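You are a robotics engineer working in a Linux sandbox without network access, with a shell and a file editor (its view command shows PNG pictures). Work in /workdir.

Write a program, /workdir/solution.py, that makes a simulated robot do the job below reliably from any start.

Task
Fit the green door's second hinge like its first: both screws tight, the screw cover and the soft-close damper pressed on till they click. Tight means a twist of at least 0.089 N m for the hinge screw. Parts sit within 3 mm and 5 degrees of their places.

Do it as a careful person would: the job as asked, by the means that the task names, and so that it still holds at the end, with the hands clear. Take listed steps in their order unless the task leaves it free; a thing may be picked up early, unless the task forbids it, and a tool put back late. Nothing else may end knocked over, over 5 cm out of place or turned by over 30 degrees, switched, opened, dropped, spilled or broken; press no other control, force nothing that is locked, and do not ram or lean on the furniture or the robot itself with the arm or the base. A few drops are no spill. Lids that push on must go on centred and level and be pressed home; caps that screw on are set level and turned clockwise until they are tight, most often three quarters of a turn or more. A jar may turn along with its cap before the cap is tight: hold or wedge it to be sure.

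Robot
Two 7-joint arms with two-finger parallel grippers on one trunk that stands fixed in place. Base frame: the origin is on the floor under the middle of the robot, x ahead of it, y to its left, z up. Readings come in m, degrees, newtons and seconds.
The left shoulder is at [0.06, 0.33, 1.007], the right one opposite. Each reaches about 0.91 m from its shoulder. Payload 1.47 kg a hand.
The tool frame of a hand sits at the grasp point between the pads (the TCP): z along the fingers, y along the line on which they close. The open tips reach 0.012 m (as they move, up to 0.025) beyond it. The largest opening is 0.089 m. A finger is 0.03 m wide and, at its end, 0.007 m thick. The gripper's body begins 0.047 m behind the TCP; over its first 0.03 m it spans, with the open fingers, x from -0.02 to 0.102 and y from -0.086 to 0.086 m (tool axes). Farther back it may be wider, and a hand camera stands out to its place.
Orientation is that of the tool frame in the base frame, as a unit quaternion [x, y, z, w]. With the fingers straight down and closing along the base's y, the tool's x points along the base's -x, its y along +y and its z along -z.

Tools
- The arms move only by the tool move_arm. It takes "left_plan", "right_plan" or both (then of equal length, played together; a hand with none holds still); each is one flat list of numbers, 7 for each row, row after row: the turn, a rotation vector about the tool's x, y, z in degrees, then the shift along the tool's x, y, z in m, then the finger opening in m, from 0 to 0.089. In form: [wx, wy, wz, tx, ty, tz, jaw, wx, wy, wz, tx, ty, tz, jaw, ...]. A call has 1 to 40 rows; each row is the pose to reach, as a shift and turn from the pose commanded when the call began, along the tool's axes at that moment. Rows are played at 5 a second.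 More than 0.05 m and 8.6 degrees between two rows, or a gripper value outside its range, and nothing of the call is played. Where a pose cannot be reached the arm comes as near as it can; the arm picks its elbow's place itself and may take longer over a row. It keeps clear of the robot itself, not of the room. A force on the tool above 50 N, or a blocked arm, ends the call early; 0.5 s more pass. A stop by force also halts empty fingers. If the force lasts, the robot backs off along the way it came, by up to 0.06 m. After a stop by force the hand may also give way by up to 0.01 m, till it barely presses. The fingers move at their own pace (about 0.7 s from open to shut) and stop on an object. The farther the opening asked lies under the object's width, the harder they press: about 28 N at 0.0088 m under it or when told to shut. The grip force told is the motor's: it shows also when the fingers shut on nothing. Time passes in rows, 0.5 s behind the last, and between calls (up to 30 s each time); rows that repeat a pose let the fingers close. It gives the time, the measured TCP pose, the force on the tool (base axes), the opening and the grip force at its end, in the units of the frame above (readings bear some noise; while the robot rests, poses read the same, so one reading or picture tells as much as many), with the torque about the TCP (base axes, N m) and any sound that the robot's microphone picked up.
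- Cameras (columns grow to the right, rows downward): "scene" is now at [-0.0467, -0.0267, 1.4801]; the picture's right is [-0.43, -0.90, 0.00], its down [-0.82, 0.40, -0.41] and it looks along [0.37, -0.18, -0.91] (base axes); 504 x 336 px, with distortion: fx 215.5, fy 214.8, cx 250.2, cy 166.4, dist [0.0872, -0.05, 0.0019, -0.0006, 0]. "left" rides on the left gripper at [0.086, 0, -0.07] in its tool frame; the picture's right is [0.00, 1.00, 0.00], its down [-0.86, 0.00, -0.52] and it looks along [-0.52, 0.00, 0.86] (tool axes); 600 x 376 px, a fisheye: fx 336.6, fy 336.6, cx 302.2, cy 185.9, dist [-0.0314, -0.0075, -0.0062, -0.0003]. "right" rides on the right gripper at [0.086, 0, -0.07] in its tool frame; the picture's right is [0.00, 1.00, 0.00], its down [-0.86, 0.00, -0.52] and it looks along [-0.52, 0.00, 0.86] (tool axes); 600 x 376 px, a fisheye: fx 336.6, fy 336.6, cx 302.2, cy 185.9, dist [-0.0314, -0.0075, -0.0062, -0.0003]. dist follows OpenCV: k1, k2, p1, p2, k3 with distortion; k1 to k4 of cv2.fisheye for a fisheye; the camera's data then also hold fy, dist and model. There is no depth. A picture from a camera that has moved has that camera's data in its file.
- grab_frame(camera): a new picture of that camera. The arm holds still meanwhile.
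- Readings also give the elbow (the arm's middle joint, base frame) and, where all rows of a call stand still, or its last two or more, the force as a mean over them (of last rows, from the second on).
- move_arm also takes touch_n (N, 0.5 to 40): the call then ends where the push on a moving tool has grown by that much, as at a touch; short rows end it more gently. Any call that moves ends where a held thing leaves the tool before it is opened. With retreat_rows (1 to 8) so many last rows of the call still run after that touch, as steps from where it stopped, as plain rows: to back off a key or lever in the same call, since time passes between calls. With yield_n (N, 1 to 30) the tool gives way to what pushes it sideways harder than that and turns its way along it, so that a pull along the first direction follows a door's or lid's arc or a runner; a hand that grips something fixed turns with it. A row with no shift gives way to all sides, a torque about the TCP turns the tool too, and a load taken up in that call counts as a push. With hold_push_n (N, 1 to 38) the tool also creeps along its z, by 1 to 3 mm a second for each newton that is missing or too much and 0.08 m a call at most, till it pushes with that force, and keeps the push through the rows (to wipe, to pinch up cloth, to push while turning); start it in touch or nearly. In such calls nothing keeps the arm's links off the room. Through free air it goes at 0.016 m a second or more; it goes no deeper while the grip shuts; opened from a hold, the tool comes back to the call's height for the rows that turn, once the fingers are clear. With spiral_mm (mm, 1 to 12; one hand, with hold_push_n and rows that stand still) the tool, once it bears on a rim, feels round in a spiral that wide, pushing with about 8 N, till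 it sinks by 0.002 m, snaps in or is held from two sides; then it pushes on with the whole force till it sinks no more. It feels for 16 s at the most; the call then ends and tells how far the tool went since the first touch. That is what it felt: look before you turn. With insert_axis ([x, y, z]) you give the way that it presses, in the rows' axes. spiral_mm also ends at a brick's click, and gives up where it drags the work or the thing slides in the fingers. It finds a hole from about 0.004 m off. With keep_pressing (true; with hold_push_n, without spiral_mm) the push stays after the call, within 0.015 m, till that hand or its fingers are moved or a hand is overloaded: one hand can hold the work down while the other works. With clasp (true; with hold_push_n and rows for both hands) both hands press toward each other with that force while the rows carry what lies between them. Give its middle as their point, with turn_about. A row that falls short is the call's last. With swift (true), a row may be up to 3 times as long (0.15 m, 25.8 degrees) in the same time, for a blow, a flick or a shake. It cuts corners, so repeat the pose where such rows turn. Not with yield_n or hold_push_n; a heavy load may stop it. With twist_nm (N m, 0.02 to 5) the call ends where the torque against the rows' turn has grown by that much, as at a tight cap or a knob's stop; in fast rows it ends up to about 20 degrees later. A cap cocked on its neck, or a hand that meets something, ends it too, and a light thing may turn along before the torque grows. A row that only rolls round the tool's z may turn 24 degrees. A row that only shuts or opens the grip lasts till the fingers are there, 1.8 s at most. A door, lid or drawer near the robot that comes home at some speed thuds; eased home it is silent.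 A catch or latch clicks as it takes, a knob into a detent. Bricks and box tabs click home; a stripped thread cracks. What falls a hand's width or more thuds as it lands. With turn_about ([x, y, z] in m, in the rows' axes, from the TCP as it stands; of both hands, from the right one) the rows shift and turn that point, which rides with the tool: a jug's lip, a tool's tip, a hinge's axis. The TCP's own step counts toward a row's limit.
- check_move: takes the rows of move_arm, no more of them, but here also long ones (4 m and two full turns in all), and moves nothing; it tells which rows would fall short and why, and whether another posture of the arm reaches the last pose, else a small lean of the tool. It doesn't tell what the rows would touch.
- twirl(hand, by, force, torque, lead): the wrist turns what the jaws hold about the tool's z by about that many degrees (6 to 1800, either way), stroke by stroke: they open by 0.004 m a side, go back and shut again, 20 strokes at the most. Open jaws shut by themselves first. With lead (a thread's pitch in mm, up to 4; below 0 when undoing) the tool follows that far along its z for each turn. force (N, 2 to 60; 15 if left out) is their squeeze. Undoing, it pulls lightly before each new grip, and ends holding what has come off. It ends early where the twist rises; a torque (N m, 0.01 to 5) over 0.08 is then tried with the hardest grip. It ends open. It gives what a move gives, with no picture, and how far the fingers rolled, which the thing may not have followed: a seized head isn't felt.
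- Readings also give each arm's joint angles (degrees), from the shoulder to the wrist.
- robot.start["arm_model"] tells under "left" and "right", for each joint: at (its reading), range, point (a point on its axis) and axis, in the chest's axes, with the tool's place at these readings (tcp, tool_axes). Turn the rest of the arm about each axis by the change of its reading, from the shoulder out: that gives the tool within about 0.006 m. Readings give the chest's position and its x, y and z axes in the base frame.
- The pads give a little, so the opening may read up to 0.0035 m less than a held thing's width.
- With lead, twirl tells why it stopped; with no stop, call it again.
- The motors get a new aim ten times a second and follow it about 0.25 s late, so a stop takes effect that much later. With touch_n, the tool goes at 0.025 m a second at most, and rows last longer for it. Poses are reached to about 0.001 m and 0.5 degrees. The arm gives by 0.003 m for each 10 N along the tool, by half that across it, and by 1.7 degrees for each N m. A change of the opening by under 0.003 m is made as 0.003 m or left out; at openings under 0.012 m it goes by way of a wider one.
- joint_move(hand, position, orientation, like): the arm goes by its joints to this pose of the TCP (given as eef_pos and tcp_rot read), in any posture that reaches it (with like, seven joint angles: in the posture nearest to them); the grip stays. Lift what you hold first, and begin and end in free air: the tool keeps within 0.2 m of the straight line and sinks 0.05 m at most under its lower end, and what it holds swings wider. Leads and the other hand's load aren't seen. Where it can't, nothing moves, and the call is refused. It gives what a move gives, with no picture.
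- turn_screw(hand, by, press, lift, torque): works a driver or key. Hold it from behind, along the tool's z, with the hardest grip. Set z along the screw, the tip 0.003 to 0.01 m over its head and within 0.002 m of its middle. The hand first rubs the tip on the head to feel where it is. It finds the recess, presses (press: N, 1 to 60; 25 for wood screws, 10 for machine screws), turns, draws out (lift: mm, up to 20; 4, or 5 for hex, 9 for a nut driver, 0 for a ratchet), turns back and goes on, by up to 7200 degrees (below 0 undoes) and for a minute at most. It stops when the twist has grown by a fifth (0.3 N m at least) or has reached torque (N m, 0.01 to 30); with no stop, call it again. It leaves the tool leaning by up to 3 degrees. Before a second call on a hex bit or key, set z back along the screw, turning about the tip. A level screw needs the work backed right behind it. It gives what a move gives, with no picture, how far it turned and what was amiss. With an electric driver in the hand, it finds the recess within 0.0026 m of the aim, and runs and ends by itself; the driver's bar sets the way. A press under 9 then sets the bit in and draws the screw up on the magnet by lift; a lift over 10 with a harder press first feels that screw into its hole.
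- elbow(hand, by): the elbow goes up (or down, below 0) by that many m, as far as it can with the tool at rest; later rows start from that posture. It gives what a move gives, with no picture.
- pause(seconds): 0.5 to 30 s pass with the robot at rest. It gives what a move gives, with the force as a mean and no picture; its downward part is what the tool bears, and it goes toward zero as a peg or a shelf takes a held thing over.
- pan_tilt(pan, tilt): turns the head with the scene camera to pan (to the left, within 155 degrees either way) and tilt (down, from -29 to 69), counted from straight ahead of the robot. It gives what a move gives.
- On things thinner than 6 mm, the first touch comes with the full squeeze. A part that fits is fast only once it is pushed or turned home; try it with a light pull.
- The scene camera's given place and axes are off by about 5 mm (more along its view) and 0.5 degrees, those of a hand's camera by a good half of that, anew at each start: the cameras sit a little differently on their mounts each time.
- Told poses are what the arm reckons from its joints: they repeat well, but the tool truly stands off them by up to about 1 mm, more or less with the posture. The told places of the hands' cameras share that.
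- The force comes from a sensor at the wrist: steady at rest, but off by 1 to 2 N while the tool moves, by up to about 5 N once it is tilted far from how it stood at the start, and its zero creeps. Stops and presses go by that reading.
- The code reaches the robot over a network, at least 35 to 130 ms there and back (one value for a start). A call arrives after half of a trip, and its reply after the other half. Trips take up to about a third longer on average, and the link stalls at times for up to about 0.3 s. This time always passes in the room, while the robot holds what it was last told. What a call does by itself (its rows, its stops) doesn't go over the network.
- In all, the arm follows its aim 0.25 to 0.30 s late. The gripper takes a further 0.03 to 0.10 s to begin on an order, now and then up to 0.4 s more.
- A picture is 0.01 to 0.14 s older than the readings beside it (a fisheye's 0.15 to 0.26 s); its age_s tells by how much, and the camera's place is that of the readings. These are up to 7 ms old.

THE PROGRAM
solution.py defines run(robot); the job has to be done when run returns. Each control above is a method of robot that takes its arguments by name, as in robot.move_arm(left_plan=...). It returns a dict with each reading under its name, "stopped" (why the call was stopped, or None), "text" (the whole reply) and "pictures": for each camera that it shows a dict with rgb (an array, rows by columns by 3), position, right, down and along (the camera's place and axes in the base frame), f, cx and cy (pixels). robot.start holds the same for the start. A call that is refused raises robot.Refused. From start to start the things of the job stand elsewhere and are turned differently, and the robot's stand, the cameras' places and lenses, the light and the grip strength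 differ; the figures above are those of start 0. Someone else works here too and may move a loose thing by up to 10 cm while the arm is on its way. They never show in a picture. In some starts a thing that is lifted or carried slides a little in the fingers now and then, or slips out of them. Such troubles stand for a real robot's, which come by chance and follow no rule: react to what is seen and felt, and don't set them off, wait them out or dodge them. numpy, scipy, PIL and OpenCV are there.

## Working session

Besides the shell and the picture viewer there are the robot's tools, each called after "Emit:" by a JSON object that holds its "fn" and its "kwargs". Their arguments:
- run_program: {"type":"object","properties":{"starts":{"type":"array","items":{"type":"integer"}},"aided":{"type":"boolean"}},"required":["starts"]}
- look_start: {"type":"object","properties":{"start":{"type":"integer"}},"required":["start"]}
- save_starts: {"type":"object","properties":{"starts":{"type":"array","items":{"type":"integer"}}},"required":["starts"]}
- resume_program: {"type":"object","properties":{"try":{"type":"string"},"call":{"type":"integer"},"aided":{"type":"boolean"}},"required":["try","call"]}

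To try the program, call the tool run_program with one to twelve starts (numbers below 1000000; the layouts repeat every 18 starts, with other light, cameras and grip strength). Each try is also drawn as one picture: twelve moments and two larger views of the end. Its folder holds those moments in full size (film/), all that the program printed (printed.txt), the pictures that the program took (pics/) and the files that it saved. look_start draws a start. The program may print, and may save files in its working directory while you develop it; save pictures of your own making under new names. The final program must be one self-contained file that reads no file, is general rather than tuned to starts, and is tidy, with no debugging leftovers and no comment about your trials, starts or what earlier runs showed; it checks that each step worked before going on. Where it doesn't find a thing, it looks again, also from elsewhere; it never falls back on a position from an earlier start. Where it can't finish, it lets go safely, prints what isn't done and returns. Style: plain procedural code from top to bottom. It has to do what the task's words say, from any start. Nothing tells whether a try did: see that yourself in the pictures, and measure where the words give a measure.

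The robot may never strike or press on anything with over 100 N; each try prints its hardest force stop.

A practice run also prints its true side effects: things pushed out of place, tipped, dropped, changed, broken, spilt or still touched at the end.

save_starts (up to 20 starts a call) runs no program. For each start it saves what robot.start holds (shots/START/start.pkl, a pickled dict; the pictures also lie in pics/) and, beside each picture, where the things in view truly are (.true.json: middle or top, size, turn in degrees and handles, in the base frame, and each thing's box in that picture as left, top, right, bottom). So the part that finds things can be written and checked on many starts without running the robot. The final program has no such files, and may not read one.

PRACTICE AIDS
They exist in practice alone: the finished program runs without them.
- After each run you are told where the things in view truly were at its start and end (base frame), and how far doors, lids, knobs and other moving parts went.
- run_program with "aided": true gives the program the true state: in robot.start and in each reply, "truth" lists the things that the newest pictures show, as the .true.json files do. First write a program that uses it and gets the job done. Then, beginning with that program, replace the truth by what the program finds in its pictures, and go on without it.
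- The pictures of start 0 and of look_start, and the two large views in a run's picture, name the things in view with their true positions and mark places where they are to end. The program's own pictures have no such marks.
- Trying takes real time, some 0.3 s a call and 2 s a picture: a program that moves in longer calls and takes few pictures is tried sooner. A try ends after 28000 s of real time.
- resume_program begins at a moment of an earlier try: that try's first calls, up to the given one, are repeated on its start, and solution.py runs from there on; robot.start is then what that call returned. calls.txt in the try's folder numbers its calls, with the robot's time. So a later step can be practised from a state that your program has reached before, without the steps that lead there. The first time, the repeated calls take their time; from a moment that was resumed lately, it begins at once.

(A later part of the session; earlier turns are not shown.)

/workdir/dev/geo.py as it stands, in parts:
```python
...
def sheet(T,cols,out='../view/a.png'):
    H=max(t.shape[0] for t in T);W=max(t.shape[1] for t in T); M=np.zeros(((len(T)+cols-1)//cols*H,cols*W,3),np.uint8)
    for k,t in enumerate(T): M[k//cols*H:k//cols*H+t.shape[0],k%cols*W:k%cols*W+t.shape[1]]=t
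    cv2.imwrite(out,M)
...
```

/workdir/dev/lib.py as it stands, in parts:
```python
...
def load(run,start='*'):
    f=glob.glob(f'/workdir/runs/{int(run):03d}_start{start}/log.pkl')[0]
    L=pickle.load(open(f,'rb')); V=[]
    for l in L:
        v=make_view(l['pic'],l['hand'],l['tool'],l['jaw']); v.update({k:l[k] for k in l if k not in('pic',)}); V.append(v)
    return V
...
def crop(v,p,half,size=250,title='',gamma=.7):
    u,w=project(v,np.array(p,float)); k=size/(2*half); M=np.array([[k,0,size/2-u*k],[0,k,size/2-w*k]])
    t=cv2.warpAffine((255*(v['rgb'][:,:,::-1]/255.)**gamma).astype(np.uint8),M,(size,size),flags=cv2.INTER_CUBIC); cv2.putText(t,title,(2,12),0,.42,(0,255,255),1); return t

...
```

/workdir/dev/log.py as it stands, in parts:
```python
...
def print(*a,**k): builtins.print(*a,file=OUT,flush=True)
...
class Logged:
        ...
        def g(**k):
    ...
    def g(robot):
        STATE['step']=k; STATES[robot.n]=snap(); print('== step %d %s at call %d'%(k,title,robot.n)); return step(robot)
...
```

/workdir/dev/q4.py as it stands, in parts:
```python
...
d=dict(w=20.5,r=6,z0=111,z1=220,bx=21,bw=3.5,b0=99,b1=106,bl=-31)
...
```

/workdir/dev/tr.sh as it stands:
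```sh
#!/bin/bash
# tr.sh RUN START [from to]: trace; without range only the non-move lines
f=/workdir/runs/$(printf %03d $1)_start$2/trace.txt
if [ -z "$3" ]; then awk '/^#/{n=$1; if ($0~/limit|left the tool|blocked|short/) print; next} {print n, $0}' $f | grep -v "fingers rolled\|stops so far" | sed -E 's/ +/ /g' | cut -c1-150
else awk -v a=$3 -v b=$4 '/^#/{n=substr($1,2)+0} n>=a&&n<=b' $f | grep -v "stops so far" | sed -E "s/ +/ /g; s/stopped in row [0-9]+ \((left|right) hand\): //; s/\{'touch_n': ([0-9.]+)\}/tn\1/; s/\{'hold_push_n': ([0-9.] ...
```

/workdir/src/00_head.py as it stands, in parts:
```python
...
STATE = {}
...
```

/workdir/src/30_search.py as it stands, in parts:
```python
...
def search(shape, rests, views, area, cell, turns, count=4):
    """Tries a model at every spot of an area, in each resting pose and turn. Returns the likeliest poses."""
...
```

```bash
cd /workdir; dev/tr.sh 43 27 | sed -n 8,120p
```

```text
#43 found first screw 0.14 0.14 0.56 [ 405.42 -181.35 742.99 144.97 12.5 0.21]
#43 found second screw 0.14 0.14 0.5 0.4 [380.77 17.26 742.9 72.38 12.55 0.08]
#43 == step 1 clear the hinge's place at call 43
#43 == step 2 seat the hinge at call 43
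#48 hinge seen 0.61 [384.85 -69.35 754. -2.09 -18.3 0.82]
#50 hinge seen 0.59 [384.51 -69.66 755.12 -1.58 -18.58 -0.52]
#56 held hinge 0.65 [ 0.61 0.11 -0.44 0.05 -0.17 0.06]
#56 fixed door 0.8 [-0.72 0.05 0.11 0.15 -0. -0. ]
#59 peck 0 0 1.2 [ 0.38 -0.08 1.13 0.07 0.15 -0.04]
#62 fixed hinge 0.64 [-0.24 -0.25 0.28 -0.08 0.43 -0. ]
#62 == step 3 start the first screw at call 62
#68 first screw seen 0.53 [ 407.35 -181.15 742.9 147.58 12.49 0.77]
#73 first screw seen 0.59 [ 406.22 -181.53 742.73 145.06 12.5 0.23]
#79 first screw seen 0.57 [ 406.19 -181.71 742.74 145.98 12.49 0.43]
#84 first screw seen 0.59 [ 405.53 -181.6 743.15 143.93 12.49 -0.01]
#84 start the first screw: the first screw cannot be found steadily
#103 found damper 0.56 0.26 0.25 0.25 0.56 0.26 [ 344.6 -267.26 738.69 51.26 0.02 -0.16]
#103 found cover 0.47 0.16 0.11 0.17 0.5 0.23 [421.13 223.73 738.86 163.09 -0.02 0.12]
#103 found first screw 0.52 0.13 0.16 0.53 0.0 [381.11 16.48 742.86 75.1 12.53 0.67]
#103 found second screw 0.13 0.16 0.52 0.0 [ 405.45 -182.15 742.87 144.17 12.49 0.04]
#103 == step 3 start the first screw at call 103
#108 first screw seen 0.63 [379.95 16.22 743.02 78.65 12.46 1.44]
#110 first screw seen 0.63 [379.59 16.09 743.09 76.65 12.48 1.01]
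#125 first screw seen 0.65 [360.13 -4.06 743.7 92.64 12.6 0.37]
#127 first screw seen 0.64 [360.1 -4.04 742.85 93.46 12.52 -0.55]
#130 start the first screw: the fingers met something on their way to the first screw
#149 found damper 0.59 0.27 0.26 0.23 [ 344.5 -268.02 738.53 51.23 0.05 -0.3 ]
#149 found cover 0.59 0.15 0.1 0.19 [419.79 224.1 739.1 164.87 -0.05 0.11]
#149 found first screw 0.62 0.12 0.14 [360.23 -3.74 742.78 95.88 12.53 -0.03]
#149 found second screw 0.53 0.12 0.14 0.54 0.21 [ 405.75 -181.92 742.84 144.08 12.51 0.02]
#149 == step 3 start the first screw at call 149
#153 first screw seen 0.71 [360.45 -3.73 742.97 93.69 12.49 -0.5 ]
#155 first screw seen 0.6 [360.26 -4.15 742.95 93.21 12.5 -0.6 ]
#164 slid? 0.46 0.49 [-0.25 -0.01 0.1 0. 8.64 0. ]
#164 held first screw 0.46 [-0.12 0.05 -0.2 -0. -0.02 -0. ]
#168 offered 0.54 [-0.04 1.15 0.39 -0.01 -0.03 0. ]
#177 t329 r p[504.5 -95. 823. ] f-9 tilt0.1 F[-0.1 0.3 0.3] T[-0.05 0. -0.01] jaw0.0 g21 q[ 15 18 14 120 -6 43 41] e[ 19 -28 127] stopped in row 14 (r
#177 start the first screw: the first screw has slipped in the right hand
#196 found damper 0.49 0.32 0.24 0.23 0.49 0.25 [ 344.65 -266.98 738.59 50.01 0.04 -0.37]
#196 found cover 0.56 0.15 0.15 0.24 [420.11 224.21 739.3 165.09 -0.07 0.19]
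#196 found first screw 0.11 0.15 0.46 0.51 [495.48 -83.92 764.27 -14.54 12.55 -0.55]
#196 found second screw 0.46 0.11 0.15 0.46 0.0 [ 405.42 -182.09 742.81 143.62 12.5 -0.08]
#196 == step 3 start the first screw at call 196
#200 first screw seen 0.54 [497.44 -79.95 764.84 -50.27 12.48 -0.49]
#205 first screw seen 0.66 [496.07 -78.79 765.27 -45.9 12.47 0.45]
#207 first screw seen 0.68 [495.73 -78.57 765.02 -43.28 12.46 1.02]
#223 first screw seen 0.72 [375.15 -34.79 743.34 86.94 12.4 -0.86]
#225 first screw seen 0.62 [374.68 -34.86 743.34 86.58 12.4 -0.94]
#234 slid? 0.5 0.53 [ 2.02 0.03 -1.69 0. -7.9 -0. ]
#234 held first screw 0.5 [-0.04 -0.05 -0.14 -0.01 -0.01 -0. ]
#238 offered 0.52 [ 0.01 1.01 -0.2 0.05 -0.06 -0. ]
#248 slid? 0.49 0.57 [-3.91 0.13 -5.14 0.06 0.18 -0. ]
#248 held first screw 0.49 [ 0.25 0.28 -0.27 0.03 -0.03 -0. ]
#248 fixed hinge 0.58 [-0.55 -0.2 0.79 0.39 -0.94 -0.01]
#251 flange 0.0015060747557074095
#254 peck 0 0 0.6 [-0.6 0.6 -0.42 0.35 0.29 0.02]
#258 pull 5.0
#261 == step 4 start the second screw at call 261
#266 second screw seen 0.56 [ 406.54 -181.62 742.85 144.97 12.52 0.21]
#269 second screw seen 0.59 [ 406.54 -181.98 742.85 140.98 12.49 -0.65]
#272 start the second screw: the fingers met something on their way to the second screw
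#291 found damper 0.58 0.24 0.25 0.23 [ 344.72 -267.36 738.33 51.12 0.07 -0.47]
#291 found cover 0.68 0.37 0.15 0.2 [420.18 224.32 739.27 164.2 -0.13 0.32]
#291 found second screw 0.51 0.17 0.51 0.2 [ 405.68 -182.3 742.69 139.2 12.48 -1.04]
#291 == step 4 start the second screw at call 291
#296 second screw seen 0.62 [ 405.7 -181.45 743.01 145.47 12.48 0.32]
#301 second screw seen 0.62 [ 406.47 -181.42 743.11 148.24 12.44 0.92]
#306 second screw seen 0.55 [ 405.8 -181.22 742.95 145.74 12.47 0.38]
#311 second screw seen 0.64 [ 406.12 -181.64 743.04 147.34 12.46 0.72]
#311 start the second screw: the second screw cannot be found steadily
#330 found damper 0.47 0.22 0.27 0.23 0.47 0.27 [ 344.48 -267.06 738.24 50.61 0.07 -0.51]
#330 found cover 0.57 0.37 0.15 0.2 [419.24 223.88 739.54 164.31 -0.16 0.31]
#330 found second screw 0.48 0.16 0.48 0.2 [ 405.62 -181.57 742.95 143.48 12.48 -0.11]
#330 == step 4 start the second screw at call 330
#334 second screw seen 0.6 [ 406.27 -181.56 743.04 146.63 12.46 0.57]
#339 second screw seen 0.63 [ 405.66 -181.41 742.9 145.39 12.45 0.3 ]
#345 second screw seen 0.59 [ 406.27 -181.14 742.94 147.5 12.43 0.76]
#350 second screw seen 0.67 [ 405.86 -181.19 742.87 145.59 12.46 0.34]
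#350 start the second screw: the second screw cannot be found steadily
#369 found damper 0.54 0.25 0.27 0.21 0.55 0.26 [ 343.91 -267.43 739.34 50.33 0.09 -0.05]
#369 found cover 0.71 0.38 0.12 0.22 [419.54 223.53 739.71 163.89 -0.27 0.36]
#369 found second screw 0.49 0.17 0.49 0.19 [ 406.02 -181.88 743.02 145.62 12.47 0.35]
#369 == step 4 start the second screw at call 369
#373 second screw seen 0.57 [ 406.98 -181.16 743.08 148.78 12.44 1.03]
#378 second screw seen 0.58 [ 405.32 -181.32 743.22 145.24 12.5 0.27]
#384 second screw seen 0.55 [ 405.93 -182.28 743.39 146.98 12.48 0.64]
#389 second screw seen 0.6 [ 405.66 -181.19 743.18 145.37 12.5 0.3 ]
#389 start the second screw: the second screw cannot be found steadily
#408 found damper 0.57 0.22 0.26 0.22 [ 344.45 -266.94 739.19 50.71 0.14 -0.11]
#408 found cover 0.66 0.38 0.15 0.21 [419.26 223.68 739.78 164.4 -0.34 0.47]
#408 found second screw 0.48 0.16 0.49 0.22 [ 405.79 -181.8 742.89 145.26 12.51 0.27]
#408 == step 4 start the second screw at call 408
#412 second screw seen 0.59 [ 406.19 -181.73 742.87 146.57 12.48 0.56]
#417 second screw seen 0.62 [ 405.58 -181.27 743.06 145. 12.51 0.22]
#423 second screw seen 0.56 [ 406.9 -181.07 743.23 148.59 12.47 0.99]
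#428 second screw seen 0.63 [ 405.78 -181.27 743.07 144.25 12.22 2.63]
#430 second screw seen 0.65 [ 406.11 -181.72 743.21 144.21 12.21 2.62]
#445 second screw seen 0.69 [331.36 -64.41 742.82 89.07 12.47 1.1 ]
#447 second screw seen 0.05 [336.28 -71.52 742.91 108.39 12.5 0.08]
#465 found second screw 0.0 0.18 0.54 0.18 [381.49 -6.57 742.94 44.02 12.49 -0.86]
#467 second screw seen 0.69 [382.4 -7.45 742.98 43.21 12.42 1.56]
#469 second screw seen 0.59 [381.97 -7.73 743.03 44.34 12.39 1.8 ]
#472 start the second screw: the fingers met something on their way to the second screw
#491 found damper 0.55 0.22 0.25 0.21 0.55 0.29 [ 344.5 -267.41 738.55 50.86 0.08 -0.04]
#491 found cover 0.55 0.38 0.12 0.22 0.52 0.23 [418.93 223.43 740.03 165.2 -0.38 0.47]
#491 found second screw 0.6 0.17 [381.31 -6.56 742.98 40.41 12.52 0.95]
#491 == step 4 start the second screw at call 491
#493 second screw seen 0.68 [381.77 -7.16 742.98 42.96 12.49 1.51]
#495 second screw seen 0.64 [381.59 -7.68 743.02 42.62 12.51 1.43]
#501 start the second screw: the second screw has slipped in the left hand
#503 t971 l p[395.8 5.8 784. ] f-138 tilt1.5 F[-0.1 -0.5 -0.9] T[0.11 0.01 0.02] jaw0.0 g23 q[ 41 18 3 128 -2 36 -92] e[ 16 24 127] stopped in row 1 (
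#504 t972 joint_move l p[424.8 27.6 809.7] f-124 tilt0.3 F[ 2. -4. 0.4] T[ 0.08 -0.01 -0.02] jaw0.0 g23 q[ 39 15 1 127 -1 38 -84] e[ 16 25 128] stoppe
#522 found damper 0.56 0.25 0.26 0.22 0.56 [ 344.33 -267.21 739.03 51.18 0.03 -0.04]
```

```bash
cd /workdir; dev/tr.sh 43 27 63 84 | cut -c1-120; echo; dev/tr.sh 43 27 104 131 | cut -c1-140; echo; dev/tr.sh 43 27 494 505 | cut -c1-200
```

```text
#63 t118 r p[ 426.9 -105.2 1049.6] f0 tilt9.2 F[ 0.2 0.1 -0.2] T[-0.01 0.04 0. ] jaw27.6 g0 q[ 39 -3 -10 105 4 86 29] e[
#64 t120 joint_move r p[ 381.2 -559. 1049.8] f-35 tilt0.1 F[0.1 0.1 0.3] T[-0.02 0.02 -0.01] jaw27.6 g0 q[ 5 -20 -34 120
#65 t123 joint_move l p[ 364.3 -127.3 1049.5] f-35 tilt0.0 F[-0.2 -0.4 -0.1] T[ 0.06 -0.02 0. ] jaw88.8 g0 q[55 14 2 86 
#66 t126 l p[ 387.8 -172.3 840.1] f-35 tilt0.3 F[ 0. -0.2 -0.1] T[ 0.04 0. -0.01] jaw13.6 g0 q[54 32 3 94 -2 54 23] e[ 1
#67 t127 l p[ 389.8 -170.5 838.5] f-35 tilt0.3 F[ 0.2 -0.5 -0.3] T[0.08 0.03 0. ] jaw13.6 g0 q[54 32 3 94 -2 53 22] e[ 1
#68 pic 16 left 
first screw seen 0.53 [ 407.35 -181.15 742.9 147.58 12.49 0.77]
#69 t130 l p[ 389.6 -169.7 1050. ] f-35 tilt0.5 F[ 0.2 -0.3 0.3] T[ 0.06 0.04 -0.01] jaw13.6 g0 q[54 26 4 69 -2 85 22] e
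#70 t132 joint_move l p[ 378.6 561.6 1050.1] f35 tilt0.5 F[ 0. -0.1 -0.2] T[0.03 0.01 0. ] jaw13.6 g0 q[ 4 -20 -34 120 -
#71 t136 joint_move r p[ 391.2 -170.5 1050.4] f147 tilt0.8 F[-0.1 0.2 0.7] T[-0.03 -0.01 -0.01] jaw27.6 g0 q[ 30 -21 -3 
#72 t138 r p[ 390.6 -170.2 838.5] f147 tilt0.7 F[-0.4 0. 0.5] T[ 0. -0.06 0. ] jaw13.6 g0 q[ 30 -7 -4 148 -1 39 -120] e[
#73 pic 17 right 
first screw seen 0.59 [ 406.22 -181.53 742.73 145.06 12.5 0.23]
#74 t140 r p[ 390.6 -170.3 1049.7] f147 tilt0.7 F[ 0. 0.2 -0.1] T[-0.03 0. 0. ] jaw13.6 g0 q[ 30 -21 -3 124 -1 78 -120] 
#75 t144 joint_move r p[ 380.1 -560.4 1049.9] f-35 tilt0.3 F[-0.3 0.1 0.5] T[-0.01 -0.04 0. ] jaw13.6 g0 q[ 5 -20 -34 12
#76 t146 joint_move l p[ 364.5 -127.4 1050.9] f-35 tilt0.1 F[-0.1 -0.7 -0.3] T[ 0.11 -0.01 0. ] jaw13.6 g0 q[54 14 2 85 
#77 t149 l p[ 388.9 -172.2 837.9] f-35 tilt0.3 F[-0.1 -0.3 0.1] T[ 0.06 -0.01 0. ] jaw13.6 g0 q[54 33 3 94 -2 54 23] e[ 
#78 t150 l p[ 389.8 -170.3 839.2] f-35 tilt0.3 F[-0.1 -0.2 0. ] T[ 0.03 -0.01 0. ] jaw13.6 g0 q[54 32 3 94 -2 54 23] e[ 
#79 pic 18 left 
first screw seen 0.57 [ 406.19 -181.71 742.74 145.98 12.49 0.43]
#80 t153 l p[ 389.4 -169.8 1050.4] f-35 tilt0.3 F[-0.3 -0.4 0.1] T[ 0.08 -0.03 -0.01] jaw13.6 g0 q[53 26 4 69 -2 85 23] 
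#81 t155 joint_move l p[ 378.1 561. 1049.4] f35 tilt0.3 F[-0.4 -0.1 -0.3] T[ 0.02 -0.03 0.01] jaw13.6 g0 q[ 4 -21 -33 12
#82 t158 joint_move r p[ 390.2 -170.4 1050.3] f146 tilt0.6 F[0.3 0. 0.3] T[0. 0.04 0. ] jaw13.6 g0 q[ 30 -21 -3 124 -1 7
#83 t160 r p[ 390.5 -170.9 838.4] f146 tilt0.3 F[-0.1 -0.2 0.4] T[ 0.03 -0.01 -0.01] jaw13.6 g0 q[ 29 -7 -4 148 -1 39 -1
#84 pic 19 right 
first screw seen 0.59 [ 405.53 -181.6 743.15 143.93 12.49 -0.01]
start the first screw: the first screw cannot be found steadily

#104 t206 l p[ 353. 94.6 1050. ] f-165 tilt0.3 F[ 0.1 -0.7 -0.2] T[0.11 0.02 0. ] jaw88.4 g0 q[ 39 -20 0 123 0 77 -126] e[ 2 36 130] 
#105 t209 joint_move l p[ 379.7 559.8 1050.3] f35 tilt0.2 F[ 0.3 -0.7 -0.7] T[0.11 0.05 0.01] jaw88.4 g0 q[ 5 -21 -34 120 -12 78 10] e[ 0 37
#106 t211 joint_move r p[ 380.9 20. 1049.9] f75 tilt0.7 F[ 0.5 0.2 -0.2] T[-0.02 0.07 0.01] jaw88.4 g0 q[ 43 0 4 104 0 77 -28] e[ 9 -29 130]
#107 t213 r p[383.1 17.5 839.1] f75 tilt0.6 F[-0.2 0.3 0.5] T[-0.06 -0.03 0. ] jaw18.4 g0 q[ 46 11 1 126 1 43 -28] e[ 13 -25 128] 
#108 pic 24 right 
first screw seen 0.63 [379.95 16.22 743.02 78.65 12.46 1.44]
#109 t215 r p[380.3 18. 793.8] f78 tilt1.6 F[-0.2 0. 0.2] T[ 0. -0.03 -0.01] jaw18.4 g0 q[ 45 17 2 127 1 37 -32] e[ 15 -23 127] 
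#110 pic 25 right 
first screw seen 0.63 [379.59 16.09 743.09 76.65 12.48 1.01]
#111 t217 r p[380.3 18. 783.7] f77 tilt1.0 F[-0.2 0.1 0. ] T[-0.02 -0.03 0. ] jaw18.4 g0 q[ 46 18 2 128 1 35 -30] e[ 16 -23 127] 
#112 t218 r tn2.5 p[380.8 18.1 765.3] f77 tilt1.0 F[-0.4 0. 1.3] T[-0.03 -0.03 0. ] jaw18.4 g0 q[ 45 21 2 128 1 32 -30] e[ 17 -22 126] TOUCH
#113 t220 r tn2.5 p[380.8 18. 765.3] f77 tilt1.0 F[-0.5 0. 1.1] T[-0.04 -0.04 -0.01] jaw18.4 g0 q[ 45 21 2 128 1 32 -30] e[ 17 -22 126] TOUC
#114 t221 r push3.5 p[381. 18.1 765.2] f77 tilt1.0 F[-1.1 -0.4 3.5] T[-0.11 -0.04 -0.02] jaw18.0 g0 q[ 45 21 2 128 1 32 -30] e[ 17 -22 126] 
#115 t222 r p[381.2 18.1 764.8] f77 tilt1.0 F[ 0.8 -0.1 2.4] T[-0.04 -0.01 0. ] jaw9.2 g28 q[ 45 21 2 128 0 32 -30] e[ 17 -22 126] 
#116 t223 r p[381.3 17.5 775.2] f77 tilt1.0 F[-0.1 0.3 0.5] T[-0.06 -0.01 -0.01] jaw9.2 g28 q[ 45 19 2 128 1 34 -30] e[ 16 -22 127] 
#117 t226 r p[359. -2.3 780.8] f90 tilt0.3 F[-0.1 0.4 0.3] T[-0.06 -0.02 -0.01] jaw8.8 g28 q[ 44 14 4 134 -2 32 -41] e[ 14 -24 128] 
#118 t228 r tn2.5 p[358.9 -2.3 764.8] f90 tilt0.3 F[ 0.1 -0.1 0.6] T[-0.01 -0.01 0. ] jaw8.8 g28 q[ 44 16 4 134 -2 29 -40] e[ 15 -24 127] TO
#119 t229 r p[358.9 -2.3 764.9] f90 tilt0.3 F[ 0.1 -0.3 0.8] T[ 0.02 -0.01 0. ] jaw20.8 g0 q[ 44 16 4 134 -2 29 -40] e[ 15 -24 127] 
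#120 t230 r p[359.4 -2.9 799.6] f90 tilt0.3 F[0.1 0.1 0.2] T[-0.02 0.03 0. ] jaw20.8 g0 q[ 43 11 4 134 -2 34 -41] e[ 14 -25 128] 
#121 t233 r p[ 360.1 -3.9 1050.9] f90 tilt0.2 F[ 0.2 -0.1 0.4] T[0.01 0.03 0. ] jaw20.8 g0 q[ 41 -7 6 111 1 76 -43] e[ 7 -32 130] 
#122 t235 joint_move r p[ 380.5 -559.3 1050.3] f-35 tilt0.3 F[0.3 0.3 0.5] T[-0.05 0.05 0. ] jaw20.8 g0 q[ 5 -21 -34 120 -12 77 10] e[ 0 -37
#123 t238 joint_move l p[ 359.7 16. 1049.9] f-90 tilt0.3 F[-0.1 -0.6 -0.1] T[ 0.09 -0.02 0.01] jaw88.4 g0 q[ 51 -9 -4 113 -1 76 -43] e[ 7 33
#124 t241 l p[358.3 14.1 840.3] f-90 tilt0.4 F[ 0.5 -0.5 -0.1] T[0.09 0.07 0. ] jaw14.0 g0 q[ 50 4 -3 135 0 40 -44] e[ 11 27 129] 
#125 pic 26 left 
first screw seen 0.65 [360.13 -4.06 743.7 92.64 12.6 0.37]
#126 t243 l p[359.2 14.1 794.7] f-88 tilt0.5 F[ 0.4 -0.3 -0.1] T[0.05 0.06 0.01] jaw14.0 g0 q[ 49 11 -2 136 2 34 -42] e[ 13 25 128] 
#127 pic 27 left 
first screw seen 0.64 [360.1 -4.04 742.85 93.46 12.52 -0.55]
#128 t244 l p[358.1 14.4 784.2] f-86 tilt0.6 F[ 0. -0.4 -0.3] T[0.07 0.01 0. ] jaw14.0 g0 q[ 50 12 -3 137 0 31 -40] e[ 13 25 128] 
#129 t246 l tn2.5 p[358.1 14.6 766. ] f-86 tilt0.6 F[ 0. -0.7 0.2] T[0.13 0.05 0.01] jaw14.0 g0 q[ 52 15 -5 137 2 28 -41] e[ 14 23 128] TOUC
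#130 t247 l tn2.5 p[358.2 14.7 766. ] f-86 tilt0.6 F[ 0.4 -0.5 0.1] T[0.07 0.06 0.01] jaw14.0 g0 q[ 52 15 -5 137 2 28 -41] e[ 14 23 128] TOU
start the first screw: the fingers met something on their way to the first screw
#131 t248 pause r {'seconds': 1.0} p[ 380.7 -559.4 1050.1] f-35 tilt0.3 F[ 0.4 0.1 -0.1] T[-0.01 0.05 0. ] jaw20.8 g0 q[ 5 -21 -34 120 -12 7

#494 t961 l p[396.1 5.7 793.9] f-137 tilt1.6 F[-0.1 -0.6 -0.3] T[0.11 0. 0.01] jaw13.6 g0 q[ 41 16 3 127 -1 38 -92] e[ 16 24 127] 
#495 pic 96 left 
second screw seen 0.64 [381.59 -7.68 743.02 42.62 12.51 1.43]
#496 t962 l p[396.4 5.7 784.3] f-138 tilt1.6 F[ 0. -0.8 -0.1] T[0.13 0.01 0.01] jaw13.6 g0 q[ 41 18 3 128 -2 36 -92] e[ 16 24 127] 
#497 t964 l tn2.5 p[396.7 5.3 766. ] f-138 tilt1.5 F[ 0. -0.4 1.1] T[0.09 0.02 0.01] jaw13.6 g0 q[ 41 20 3 128 -2 34 -92] e[ 17 23 126] TOUCH 
#498 t965 l tn2.5 p[396.9 5.1 766. ] f-138 tilt1.5 F[ 0.8 -1.1 1. ] T[0.14 0.04 0.02] jaw13.6 g0 q[ 41 20 3 128 -2 34 -92] e[ 17 23 126] TOUCH 
#499 t966 l push3.5 p[396.7 5.2 765.9] f-138 tilt1.4 F[ 0.4 -0.8 2.8] T[0.15 0.04 0. ] jaw13.6 g0 q[ 41 20 3 128 -2 34 -92] e[ 17 23 126] 
#500 t968 l p[396.6 5.3 765.4] f-138 tilt1.5 F[ 0.1 -0.5 1.4] T[0.13 0.08 0. ] jaw4.0 g25 q[ 41 20 3 128 -2 34 -92] e[ 17 23 126] 
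#501 t969 l p[396.1 5.8 776.1] f-138 tilt1.5 F[-0.1 -0.6 -0.5] T[0.11 0. 0. ] jaw0.0 g20 q[ 41 19 3 128 -2 35 -92] e[ 17 23 127] 
start the second screw: the second screw has slipped in the left hand
#502 t970 pause r {'seconds': 1.0} p[ 380. -560. 1049.8] f-35 tilt0.2 F[-0.2 0.3 0.7] T[-0.04 -0.02 0. ] jaw88.8 g0 q[ 4 -20 -33 120 -11 77 9] e[ 0 -36 130] 
#503 t971 l p[395.8 5.8 784. ] f-138 tilt1.5 F[-0.1 -0.5 -0.9] T[0.11 0.01 0.02] jaw0.0 g23 q[ 41 18 3 128 -2 36 -92] e[ 16 24 127] the held thing left the tool; the comm
#504 t972 joint_move l p[424.8 27.6 809.7] f-124 tilt0.3 F[ 2. -4. 0.4] T[ 0.08 -0.01 -0.02] jaw0.0 g23 q[ 39 15 1 127 -1 38 -84] e[ 16 25 128] stopped (left hand): the f
#505 t974 l p[ 423.2 26. 1048.5] f-124 tilt0.7 F[ 0.3 -0.8 -0.6] T[0.14 0.06 0.02] jaw0.0 g22 q[ 38 -1 2 104 -1 77 -84] e[ 10 30 130] 
```

```bash
cd /workdir; ls runs/043_start27; grep -n "limit\|50 N" runs/043_start27/trace.txt | cut -c1-250 | head; cat runs/043_start27/printed.txt | tail -22 | cut -c1-200
```

```text
calls.txt
film
film.png
log.pkl
pics
printed.txt
solution.py
states.pkl
trace.txt
621:#504 t972 joint_move l  p[424.8  27.6 809.7] f-124 tilt0.3 F[ 2.  -4.   0.4] T[ 0.08 -0.01 -0.02] jaw0.0 g23 q[ 39  15   1 127  -1  38 -84] e[ 16  25 128] stopped (left hand): the force on the tool passed its limit at 52 N (the readings are from 
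start the first screw: the first screw cannot be found steadily
start the first screw: the fingers met something on their way to the first screw
start the first screw: the first screw has slipped in the right hand
start the second screw: the fingers met something on their way to the second screw
start the second screw: the second screw cannot be found steadily
start the second screw: the second screw cannot be found steadily
start the second screw: the second screw cannot be found steadily
start the second screw: the fingers met something on their way to the second screw
start the second screw: the second screw has slipped in the left hand
start the second screw: the fingers met something on their way to the second screw
Done: the hinge is fitted.
== end at call 693 t 1356.8
```

```bash
cd /workdir; cat > dev/slip2.py <<'E'
import re,glob,sys,pickle,numpy as np
P=lambda l:np.array([float(x) for x in re.search(r' p\[(.*?)\]',l).group(1).split()])
for run in sys.argv[1:]:
  for f in sorted(glob.glob('/workdir/runs/%03d_start*/trace.txt'%int(run)),key=lambda x:int(re.search(r'start(\d+)',x).group(1))):
    L=open(f).read().split('\n'); s=re.search(r'start(\d+)',f).group(1)
    out=[]; last={}
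    hold={}
    for i,l in enumerate(L):
        m=re.match(r'#(\d+) t(\d+) (\w+ )?([lr]) .*jaw([\d.]+) g(\d+)',l)
        if not m: continue
        h=m.group(4); jaw=float(m.group(5)); g=int(m.group(6)); p=P(l); t=int(m.group(2))
        if h not in hold:
            if g>15 and jaw>2: hold[h]=dict(p=p,t=t,jaw=jaw,d=0,q=p,n=int(m.group(1)))
        else:
            H=hold[h]; H['d']+=np.linalg.norm(p-H['q']); H['q']=p
            if jaw<1.5:
                nxt=[x for x in L[i:i+70] if x.startswith('found') and 'screw' in x and '[' in x][:2]
                pos=[np.array([float(v) for v in x[x.index('[')+1:x.index(']')].split()]) for x in nxt]
                out.append('DROP(%s w%.0f d%.0f t%d z%.0f%s)'%(h,H['jaw'],H['d'],t-H['t'],p[2],' fly%.0f'%min(np.linalg.norm(q[:2]-p[:2]) for q in pos) if pos and H['jaw']<10 else '')); del hold[h]
            elif g<8 and jaw>H['jaw']+3:
                if H['d']>15: out.append('%s%.0f'%(h,H['jaw']))
                del hold[h]
    print(run,s,' '.join(out))
E
python3 dev/slip2.py 36 38 40 42 43
```

```text
36 0 l4 r16 l4 r9 l4 r9 r42 r62 r62 r62 r62 r62
36 1 r22 r16 r16 l4 l4 l4 r9 l4 r9 r42 r62 r22
36 2 r62 r16 l4 r9 l4 r9 r9 l4 r9 r9
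38 0 l4 r16 l4 r9 l4 r9 r42 r62 l22
38 1 r22 r16 l4 r9 l4 r9 r42 r62 r22
38 2 r62 r16 l4 r9 l4 r9 r42 l62 l22
38 3 r16 l4 l4 r9 DROP(l w4 d12 t0 z777 fly23) l4 r9 r42 r17 r62 r22
38 4 l4 l4 l16 DROP(l w4 d108 t5 z870 fly62)
38 5 l16 r16 DROP(l w4 d116 t3 z870 fly69) l4 r9 l4 r9 r42 r62 l22
38 6 l16 r9 l4 r9 DROP(l w3 d11 t1 z776 fly22) l4 r9 r42 r62 l22
38 7 l16 l4 r9 l4
38 8 r16 l4 r9 l4
38 9 
38 10 r16 l4 l4 r9 r9 l4 r9 r42 r62 r22
38 11 r62 r16 l4
40 4 DROP(l w4 d73 t4 z781 fly32) DROP(l w4 d97 t6 z782 fly16) l16 l4 r9 l4 r9 r42 l62 r22
40 6 l16 r9 l16 l4 r9 l4 r9 r42 r62 l22
40 7 l16 l4 r9 l4 r9 r42 r62 l22
40 8 r16 l4 r9 l4 r9 r42 r17 r62 l22
40 9 r16 r9 DROP(l w4 d132 t4 z870 fly15) DROP(l w4 d105 t3 z870 fly8) DROP(l w4 d105 t2 z870 fly5) DROP(r w9 d45 t5 z782 fly35) DROP(l w4 d106 t3 z870 fly12) l4 r9
40 11 r62 r16 DROP(l w4 d174 t3 z870 fly78) DROP(l w4 d12 t1 z778 fly15) DROP(l w4 d304 t8 z870 fly94)
40 12 l16 l4 r9 DROP(l w4 d12 t1 z778 fly10) DROP(l w4 d163 t3 z870 fly117)
40 13 r16 l4 r9 l4 r9 r42 r62 l22
40 14 l16 l4 r9 r9 l4 r9 r42 l62 l22
40 15 r16 l4 r9 l9 l4 r9 r42 r62 r22
40 16 r16 l4 r9 r9 l4 r9 r42 r62 r22
40 17 r16 l4 r9 l4 r9 r42 l17 l62 r22
42 11 DROP(l w4 d372 t7 z819 fly120)
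43 4 l9 DROP(l w4 d10 t0 z775 fly19) DROP(l w4 d10 t1 z775 fly21) l4 l16 DROP(l w4 d137 t3 z817 fly81) l4 r9 l4 r9 r42 l62 r22
43 5 l16 l4 r9 r17 l4 r9 r42 DROP(r w62 d123 t3 z828)
43 9 r16 DROP(l w4 d140 t3 z906 fly15) r9 l4 l4 r9 l4 r9 r42 DROP(l w17 d12 t1 z782) l17 l62 r22
43 11 r62 r16 DROP(l w4 d165 t3 z930 fly24) DROP(l w4 d279 t5 z936 fly95) DROP(l w4 d149 t3 z817 fly101)
43 12 DROP(l w16 d43 t2 z830) l16 l4 r9 l4 r9 r42 l17
43 26 r16
43 27 r16 r9 l4 DROP(r w9 d82 t12 z823 fly14) r4 l4 r9 r9 DROP(l w4 d11 t1 z776 fly13) l4 r9 r42 l17 l62 r22
43 29 r62 r16 l4 r9 l4 r9 r42 r62 l22
43 30 l16 DROP(l w4 d80 t3 z817 fly68) DROP(r w17 d62 t6 z784) l4 r9 l4 r9
43 33 r16 r9 l4 r9 l4 r9 r42 r62 r22
```

```bash
cd /workdir; dev/tr.sh 43 11 | sed -n 4,100p | grep -v "damper\|found cover" | cut -c1-130
```

```text
#42 found cup block 0.73 [ 364.76 -230. 757.56 -0.13 0.11 0.01]
#42 found hinge 0.15 0.15 0.11 0.64 [257.35 -99.42 753.63 109. -5.23 -10.12]
#42 found first screw 0.17 0.15 0.6 [ 301.46 -279.21 743.83 -168.34 12.53 -0.07]
#42 found second screw 0.17 0.15 0.57 [ 282.01 -224.1 743.98 -138.91 12.44 -1.49]
#42 == step 1 clear the hinge's place at call 42
#48 cover seen 0.83 [327.92 -9.79 740.05 4.1 0. -0. ]
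#50 cover seen 0.8 [328.14 -9.58 740.3 4.06 0.13 0.02]
#58 == step 2 seat the hinge at call 58
#62 hinge seen 0.74 [ 257.67 -100.23 753.77 108.53 -5.68 -8.91]
#64 hinge seen 0.73 [257.57 -99.84 754.26 108.61 -5.58 -9.65]
#70 held hinge 0.62 [ 0.32 -0.2 0.06 -0.22 0.2 -0.19]
#70 fixed door 0.82 [-0.5 -0.27 0.04 -0.04 -0. -0. ]
#72 peck 0 0 0.2 [ 0.55 0.41 0.22 -0.17 -0.08 0.25]
#75 fixed hinge 0.62 [ 0.13 0.27 0. -0.1 -0.11 -0. ]
#75 == step 3 start the first screw at call 75
#80 first screw seen 0.7 [ 301.17 -280.02 743.94 -169.5 12.5 -0.32]
#82 first screw seen 0.04 [ 328.5 -257.52 744.08 -97.01 12.5 -0.22]
#100 found first screw 0.0 0.12 0.12 0.64 [ 377.73 -297.98 744.11 174.05 12.46 1.31]
#104 first screw seen 0.63 [ 377.61 -298.03 744.08 173.8 12.49 1.26]
#107 first screw seen 0.54 [ 377.8 -297.79 744.09 177.54 12.41 2.06]
#108 {'left hand out of reach, approached as far as the arm can': 'row 6 (row 6: the arm is stretched; short by 0.032 m and 0.0 de
#111 first screw seen 0.68 [ 378.85 -297.75 744.35 175.43 12.47 1.61]
#113 first screw seen 0.64 [ 378.41 -297.85 744.04 175.08 12.47 -1.06]
#114 {'left hand out of reach, approached as far as the arm can': 'row 6 (row 6: the arm is stretched; short by 0.034 m and 0.0 de
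#117 first screw seen 0.64 [ 377.9 -298.17 743.95 174.41 12.48 -1.21]
#119 first screw seen 0.62 [ 377.64 -297.6 743.89 176.2 12.54 -0.82]
#119 start the first screw: the first screw cannot be found steadily
#121 {'left hand out of reach, approached as far as the arm can': 'row 5 (row 5: the arm is stretched; short by 0.034 m and 0.0 de
#138 found first screw 0.68 0.11 0.12 [ 378.08 -297.78 743.86 176.64 12.57 -0.73]
#138 found second screw 0.66 0.11 0.12 [ 282.18 -224.74 743.86 -139.18 12.48 -1.55]
#138 == step 3 start the first screw at call 138
#142 first screw seen 0.72 [ 377.73 -297.51 744.22 175.2 12.46 -1.04]
#143 {'left hand out of reach, approached as far as the arm can': 'row 4 (row 4: the arm is stretched; short by 0.032 m and 0.0 de
#146 first screw seen 0.65 [ 377.86 -297.84 744.26 174.04 12.43 -1.29]
#149 first screw seen 0.58 [ 378.12 -297.88 744.29 175.98 12.49 -0.87]
#155 t285 l p[ 359.1 -297. 930. ] f-4 tilt0.8 F[0.2 0. 0.1] T[ 0. 0.03 -0.01] jaw0.0 g23 q[64 57 1 37 -2 87 61] e[ 18 8 112] stopp
#155 start the first screw: the first screw has slipped in the left hand
#157 {'left hand out of reach, approached as far as the arm can': 'row 1 (row 1: the arm is stretched; short by 0.019 m and 0.0 de
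#174 found first screw 0.12 0.14 0.67 [ 282.5 -224.67 743.91 -142.53 12.56 0.32]
#174 found second screw 0.12 0.14 0.6 [ 335.34 -292.85 743.87 -145.01 -89.87 145.01]
#174 == step 3 start the first screw at call 174
#178 first screw seen 0.68 [ 281.88 -225.25 743.93 -144.31 12.48 -0.07]
#180 first screw seen 0.61 [ 281.81 -224.75 743.96 -146.7 12.45 -0.58]
#186 t344 l p[ 451.9 -128.3 936.1] f-43 tilt0.3 F[-0.3 0. 0. ] T[ 0.01 -0.03 0. ] jaw0.0 g23 q[43 28 8 85 -4 68 9] e[ 19 20 124] s
#186 {'heard': 'thud'}
#186 start the first screw: the first screw has slipped in the left hand
#205 found first screw 0.12 0.14 0.61 [ 335.08 -292.52 743.94 -142.03 -89.86 142.03]
#205 found second screw 0.12 0.14 0.56 [ 524.4 -189. 743.89 -34.76 12.51 0.27]
#205 == step 3 start the first screw at call 205
#229 found first screw 0.03 0.11 0.14 0.64 [ 325.7 -286.08 744.14 139.23 12.45 -1.03]
#233 first screw seen 0.7 [ 325.85 -285.9 744.14 139.8 12.47 -0.91]
#235 first screw seen 0.63 [ 325.6 -285.71 744.1 141.22 12.49 -0.6 ]
#242 t454 l p[ 307.5 -144.7 816.8] f-54 tilt0.6 F[0.1 0.1 0. ] T[0.02 0.01 0.01] jaw0.0 g22 q[ 57 23 6 113 -4 44 11] e[ 14 19 126]
#242 start the first screw: the first screw has slipped in the left hand
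#261 found first screw 0.1 0.16 0.58 [ 525.14 -189.74 743.98 -33.24 12.48 0.6 ]
#261 found second screw 0.1 0.16 0.56 [ 322.37 -245.06 744.14 146.84 12.47 0.61]
#261 == step 3 start the first screw at call 261
#261 start the first screw: there is no room to get at the first screw
#280 found first screw 0.59 0.11 0.14 [ 525.1 -189.52 743.83 -32.56 12.49 0.74]
#280 found second screw 0.64 0.11 0.14 [ 322.19 -244.96 744.06 145.29 12.48 0.28]
#280 == step 3 start the first screw at call 280
#280 start the first screw: there is no room to get at the first screw
#299 found first screw 0.59 0.12 0.15 [ 525.05 -189.55 743.69 -32.36 12.5 0.79]
#299 found second screw 0.64 0.12 0.15 [ 322.13 -244.76 743.98 145.2 12.48 0.26]
#299 == step 3 start the first screw at call 299
#299 start the first screw: there is no room to get at the first screw
#318 found first screw 0.59 0.12 0.14 [ 525.15 -189.79 743.52 -32.67 12.5 0.72]
#318 found second screw 0.6 0.12 0.14 [ 321.91 -244.71 743.83 146.31 12.5 0.5 ]
#318 == step 3 start the first screw at call 318
#318 start the first screw: there is no room to get at the first screw
#320 Not done: start the first screw; start the second screw; tighten the first screw; tighten the second screw; put the driver ba
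#320 == end at call 320 t 645.2
```

```bash
cd /workdir; dev/tr.sh 43 26 | sed -n 4,40p | cut -c1-130 | head -30; dev/tr.sh 43 26 50 82 | grep "^#" | cut -c1-110
```

```text
#44 found cup block 0.81 [ 415.2 -330.12 757.2 0.08 -0.31 -0.16]
#44 found hinge 0.15 0.16 0.12 0.57 [ 311.12 -379.81 754.72 -97.5 -18.6 -0.06]
#44 found damper 0.63 [360.31 73.31 740.06 -82.22 -0.04 -0.04]
#44 found cover 0.68 [ 391.82 -205.97 739.24 52.7 0.02 0.02]
#44 found first screw 0.15 0.14 0.54 0.31 [358.85 -53.41 743.83 158.54 12.51 0.55]
#44 found second screw 0.15 0.14 0.52 0.31 [ 333.37 -122.3 743.74 -154.81 12.49 0.26]
#44 == step 1 clear the hinge's place at call 44
#44 == step 2 seat the hinge at call 44
#49 hinge seen 0.77 [ 311.15 -379.69 754.49 -97.62 -17.75 0.12]
#51 hinge seen 0.7 [ 311.04 -379.54 754.51 -97.27 -18.35 -0.54]
#57 held hinge 0.64 [ 0.5 0.37 0.1 0.25 -0.12 0.12]
#57 fixed door 0.8 [-0.25 -0.39 -0.08 -0.03 -0. -0. ]
#60 peck 0 0 7.6 [-0.1 0.52 7.53 -0.23 0.06 -0.06]
#64 peck -0.7 8.572527594031472e-17 6.8 [-0.14 0.47 6.8 0.24 -0.05 -0.14]
#68 peck 0.35000000000000003 -0.606217782649107 7.4 [-0.01 -1.08 7.55 -0.15 -0.28 0.4 ]
#72 peck 0.35000000000000003 0.606217782649107 6.7 [0.53 0.96 6.56 0.34 0.18 0.1 ]
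#76 peck -0.3500000000000003 -0.6062177826491069 4.9 [-0.08 -0.11 4.98 -0.11 -0.17 -0.05]
#79 fixed hinge 0.15 [ 0.05 -0.63 0.04 0.13 0.09 0. ]
#79 seat the hinge: the hinge is not where it should be
#98 found hinge 0.22 0.23 0.23 0.23 0.34 0.13 [ 423.94 -151.82 754.71 -98.59 -10.26 6.8 ]
#132 found hinge 0.21 0.22 0.23 0.23 0.31 0.16 [ 463.55 -160.21 762.68 -0.73 -24.49 -4.35]
#166 found hinge 0.25 0.25 0.25 0.25 0.44 0.19 [ 462.42 -156.53 768.67 2.19 -29.71 -2.72]
#166 found damper 0.62 [360.09 73.29 739.82 -81.92 -0.18 0.17]
#166 found cover 0.71 [ 391.57 -206.25 739.17 52.73 0.02 0.03]
#166 found first screw 0.57 0.21 0.16 [358.29 -53.63 743.79 156.88 12.57 0.19]
#166 found second screw 0.51 0.21 0.16 0.51 0.26 [ 333.08 -122.56 743.82 -156.06 12.45 -0.01]
#166 == step 2 seat the hinge at call 166
#166 seat the hinge: there is no room to take the hinge
#185 found hinge 0.64 0.23 0.21 0.23 [ 462.14 -155.39 772.37 2.85 -33.37 -1.78]
#185 found damper 0.65 [360.32 72.95 739.99 -82.14 -0.28 0.16]
#50 t110 r p[ 316.5 -335.9 803.6] f-98 tilt8.8 F[ 0. -0.5 0.2] T[ 0.07 0. -0.01] jaw29.5 g0 q[ 5 -22 -2 169 -1
#51 pic 13 right 
#52 t112 r p[ 316.2 -336.1 792.7] f-97 tilt9.2 F[-0.2 -0.6 0. ] T[ 0.08 -0.04 -0.01] jaw29.5 g0 q[ 4 -19 -1 16
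#53 t114 r tn2.5 p[ 316.7 -335.8 772.7] f-97 tilt9.2 F[-0.4 -0.4 0.3] T[ 0.06 -0.09 0. ] jaw29.5 g0 q[ 2 -13 0
#54 t115 r p[ 316.6 -335.8 772.8] f-97 tilt9.2 F[-0.5 -0.3 0.5] T[ 0.03 -0.06 0. ] jaw16.1 g27 q[ 2 -14 0 170 
#55 t116 r p[ 316.3 -335.8 784.4] f-97 tilt9.1 F[-0.7 -0.5 -0.3] T[ 0.1 -0.12 0.01] jaw16.1 g28 q[ 3 -17 -1 16
#56 t120 r p[ 398. -155.2 827.2] f-0 tilt9.1 F[-0.8 -0.2 -0.4] T[ 0.03 -0.12 -0.01] jaw16.1 g28 q[ 36 2 -10 13
#57 pic 14 right 
#58 t122 r p[ 427.7 -155.3 808.2] f-0 tilt9.1 F[-0.5 -0.2 -0.2] T[ 0.04 -0.08 0.01] jaw16.1 g28 q[ 35 9 -11 13
#59 t123 r tn2.5 p[ 428. -155.1 801.4] f-0 tilt9.1 F[-0.7 -0.2 -0.3] T[ 0.03 -0.1 -0.01] jaw16.1 g28 q[ 34 10 
#60 t124 r tn2.5 p[ 427.7 -154.8 800.1] f-1 tilt9.2 F[-0.8 -0.3 0. ] T[ 0.03 -0.12 -0.01] jaw16.1 g28 q[ 34 10
#61 t125 r p[ 427.6 -155.1 809.5] f-1 tilt9.1 F[-0.6 0. -0.5] T[-0.01 -0.09 -0.01] jaw16.1 g28 q[ 34 9 -10 133
#62 t126 r p[ 427.4 -156. 809.3] f-1 tilt9.1 F[-0.5 0.1 -0.7] T[-0.02 -0.07 0. ] jaw16.1 g28 q[ 34 9 -10 134 7
#63 t128 r tn2.5 p[ 427.5 -155.4 799.6] f-0 tilt9.1 F[-0.8 -0.1 -0.4] T[ 0.01 -0.11 0.01] jaw16.1 g28 q[ 34 10
#64 t129 r tn2.5 p[ 427.6 -155.1 799.3] f-0 tilt9.1 F[-1.3 -0.2 0.4] T[ 0.01 -0.09 0. ] jaw16.1 g28 q[ 34 10 -
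#65 t130 r p[ 427.3 -155.5 809. ] f-0 tilt9.1 F[-0.5 0. -0.2] T[ 0. -0.07 0. ] jaw16.1 g28 q[ 34 9 -10 134 7 4
#66 t131 r p[ 427.1 -156.3 808.6] f-0 tilt9.0 F[-0.6 0. -0.4] T[-0.01 -0.09 0. ] jaw16.1 g28 q[ 34 9 -10 134 8
#67 t133 r tn2.5 p[ 428.4 -155.7 799.7] f-0 tilt9.0 F[-1.1 -0.1 0.2] T[ 0.05 -0.09 0. ] jaw16.1 g28 q[ 34 10 -
#68 t134 r tn2.5 p[ 427.6 -156.7 799.9] f-0 tilt8.8 F[-0.6 0.7 -0.3] T[-0.01 -0.08 0.02] jaw16.1 g28 q[ 34 10 
#69 t135 r p[ 427.9 -156.6 808.2] f-0 tilt9.2 F[-0.4 -0.2 -0.4] T[ 0.03 -0.05 -0.01] jaw16.1 g28 q[ 34 9 -10 1
#70 t136 r p[ 428.5 -154.3 808.9] f-1 tilt9.3 F[-0.3 0.1 -0.1] T[-0.02 -0.04 -0.01] jaw16.1 g28 q[ 34 10 -10 1
#71 t137 r tn2.5 p[ 428.1 -154.4 799.5] f-1 tilt9.4 F[-0.4 -0.1 -0.7] T[ 0.03 -0.05 0.01] jaw16.1 g28 q[ 34 11
#72 t138 r tn2.5 p[ 428.4 -154.8 799.2] f0 tilt9.3 F[-0.3 -0.3 -0.5] T[ 0.04 -0.05 -0.01] jaw16.1 g28 q[ 34 11
#73 t139 r p[ 428. -154.8 808.7] f0 tilt9.3 F[-0.5 -0.3 -0.2] T[ 0.03 -0.07 -0.01] jaw16.1 g28 q[ 34 9 -10 133
#74 t141 r p[ 428. -156. 808.5] f-0 tilt9.3 F[-0.3 -0.4 -0.5] T[ 0.06 -0.03 -0.01] jaw16.1 g28 q[ 34 9 -10 133
#75 t142 r tn2.5 p[ 427.4 -155.2 797.1] f-0 tilt9.1 F[-0.4 0. -0.5] T[ 0.07 -0.02 0. ] jaw16.1 g28 q[ 34 11 -1
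#76 t143 r tn2.5 p[ 427.6 -155.5 797.4] f-0 tilt8.9 F[-0.9 0.3 0.5] T[ 0.05 -0.05 0. ] jaw16.1 g28 q[ 33 10 -1
#77 t144 r p[ 427.6 -155.5 797.4] f-0 tilt8.9 F[-0.2 -0.2 0.2] T[ 0.03 -0.03 -0.01] jaw28.3 g0 q[ 33 10 -10 13
#78 t145 r p[ 427.3 -156.1 832.2] f-0 tilt8.9 F[-0.3 -0.2 0.1] T[ 0.04 -0.04 -0.01] jaw28.3 g0 q[ 33 6 -10 133
#79 pic 15 right 
#80 t147 pause r {'seconds': 1.0} p[ 427.3 -156. 832.2] f-0 tilt8.9 F[-0.5 -0.1 0. ] T[ 0.02 -0.08 -0.01] jaw2
#81 t149 r p[ 428. -156.1 1050.6] f-0 tilt8.8 F[0. 0.1 0.2] T[-0.01 -0.01 0. ] jaw28.3 g0 q[ 32 -7 -8 110 2 85
#82 t150 joint_move r p[ 379.7 -560. 1050.4] f-35 tilt0.2 F[-0.2 0.4 0.4] T[-0.07 -0.02 -0.01] jaw28.3 g0 q[ 4
```

```bash
cd /workdir/dev; cat > a1.py <<'E'
from lib import *
V=load(43,26)
ims=[]
for i in (14,15):
    v=V[i]; STATE.update(v['state']); ims.append(crop(v,[.45,-.155,.775],130,380,str(i)))
for v in V[16:22]:
    STATE.update(v['state']); ims.append(crop(v,[.445,-.155,.765],60,380,str(v['call'])))
    print([ (t['centre'],t.get('tilt'),t.get('yaw')) for t in v['truth'] if 'hinge' in t['name'] and 'screw' not in t['name']])
sheet(ims,4)
E
python3 a1.py; grep -n "def sheet" -A8 geo.py
```

```text
[([0.437, -0.156, 0.763], 33, -88.0)]
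[([0.437, -0.156, 0.763], 33, -88.0)]
[([0.437, -0.156, 0.763], 33, -88.0), ([0.759, -0.115, 0.873], 0, -90.0)]
[([0.437, -0.156, 0.763], 33, -88.0)]
[([0.437, -0.156, 0.763], 33, -88.0)]
[([0.437, -0.156, 0.763], 33, -88.0)]
43:def sheet(T,cols,out='../view/a.png'):
44-    H=max(t.shape[0] for t in T);W=max(t.shape[1] for t in T); M=np.zeros(((len(T)+cols-1)//cols*H,cols*W,3),np.uint8)
45-    for k,t in enumerate(T): M[k//cols*H:k//cols*H+t.shape[0],k%cols*W:k%cols*W+t.shape[1]]=t
46-    cv2.imwrite(out,M)
47-def dots(l):
48-    g=l['cam']['rgb'].astype(np.float32).mean(2); bg=cv2.morphologyEx(cv2.GaussianBlur(g,(0,0),.7),cv2.MORPH_CLOSE,cv2.getStructuringElement(2,(21,21)))
49-    d=1-g/np.maximum(bg,1); lab,n=ndi.label((d>.55)&(bg>40)); out=[]
50-    for k,s in enumerate(ndi.find_objects(lab)):
51-        m=lab==k+1
```

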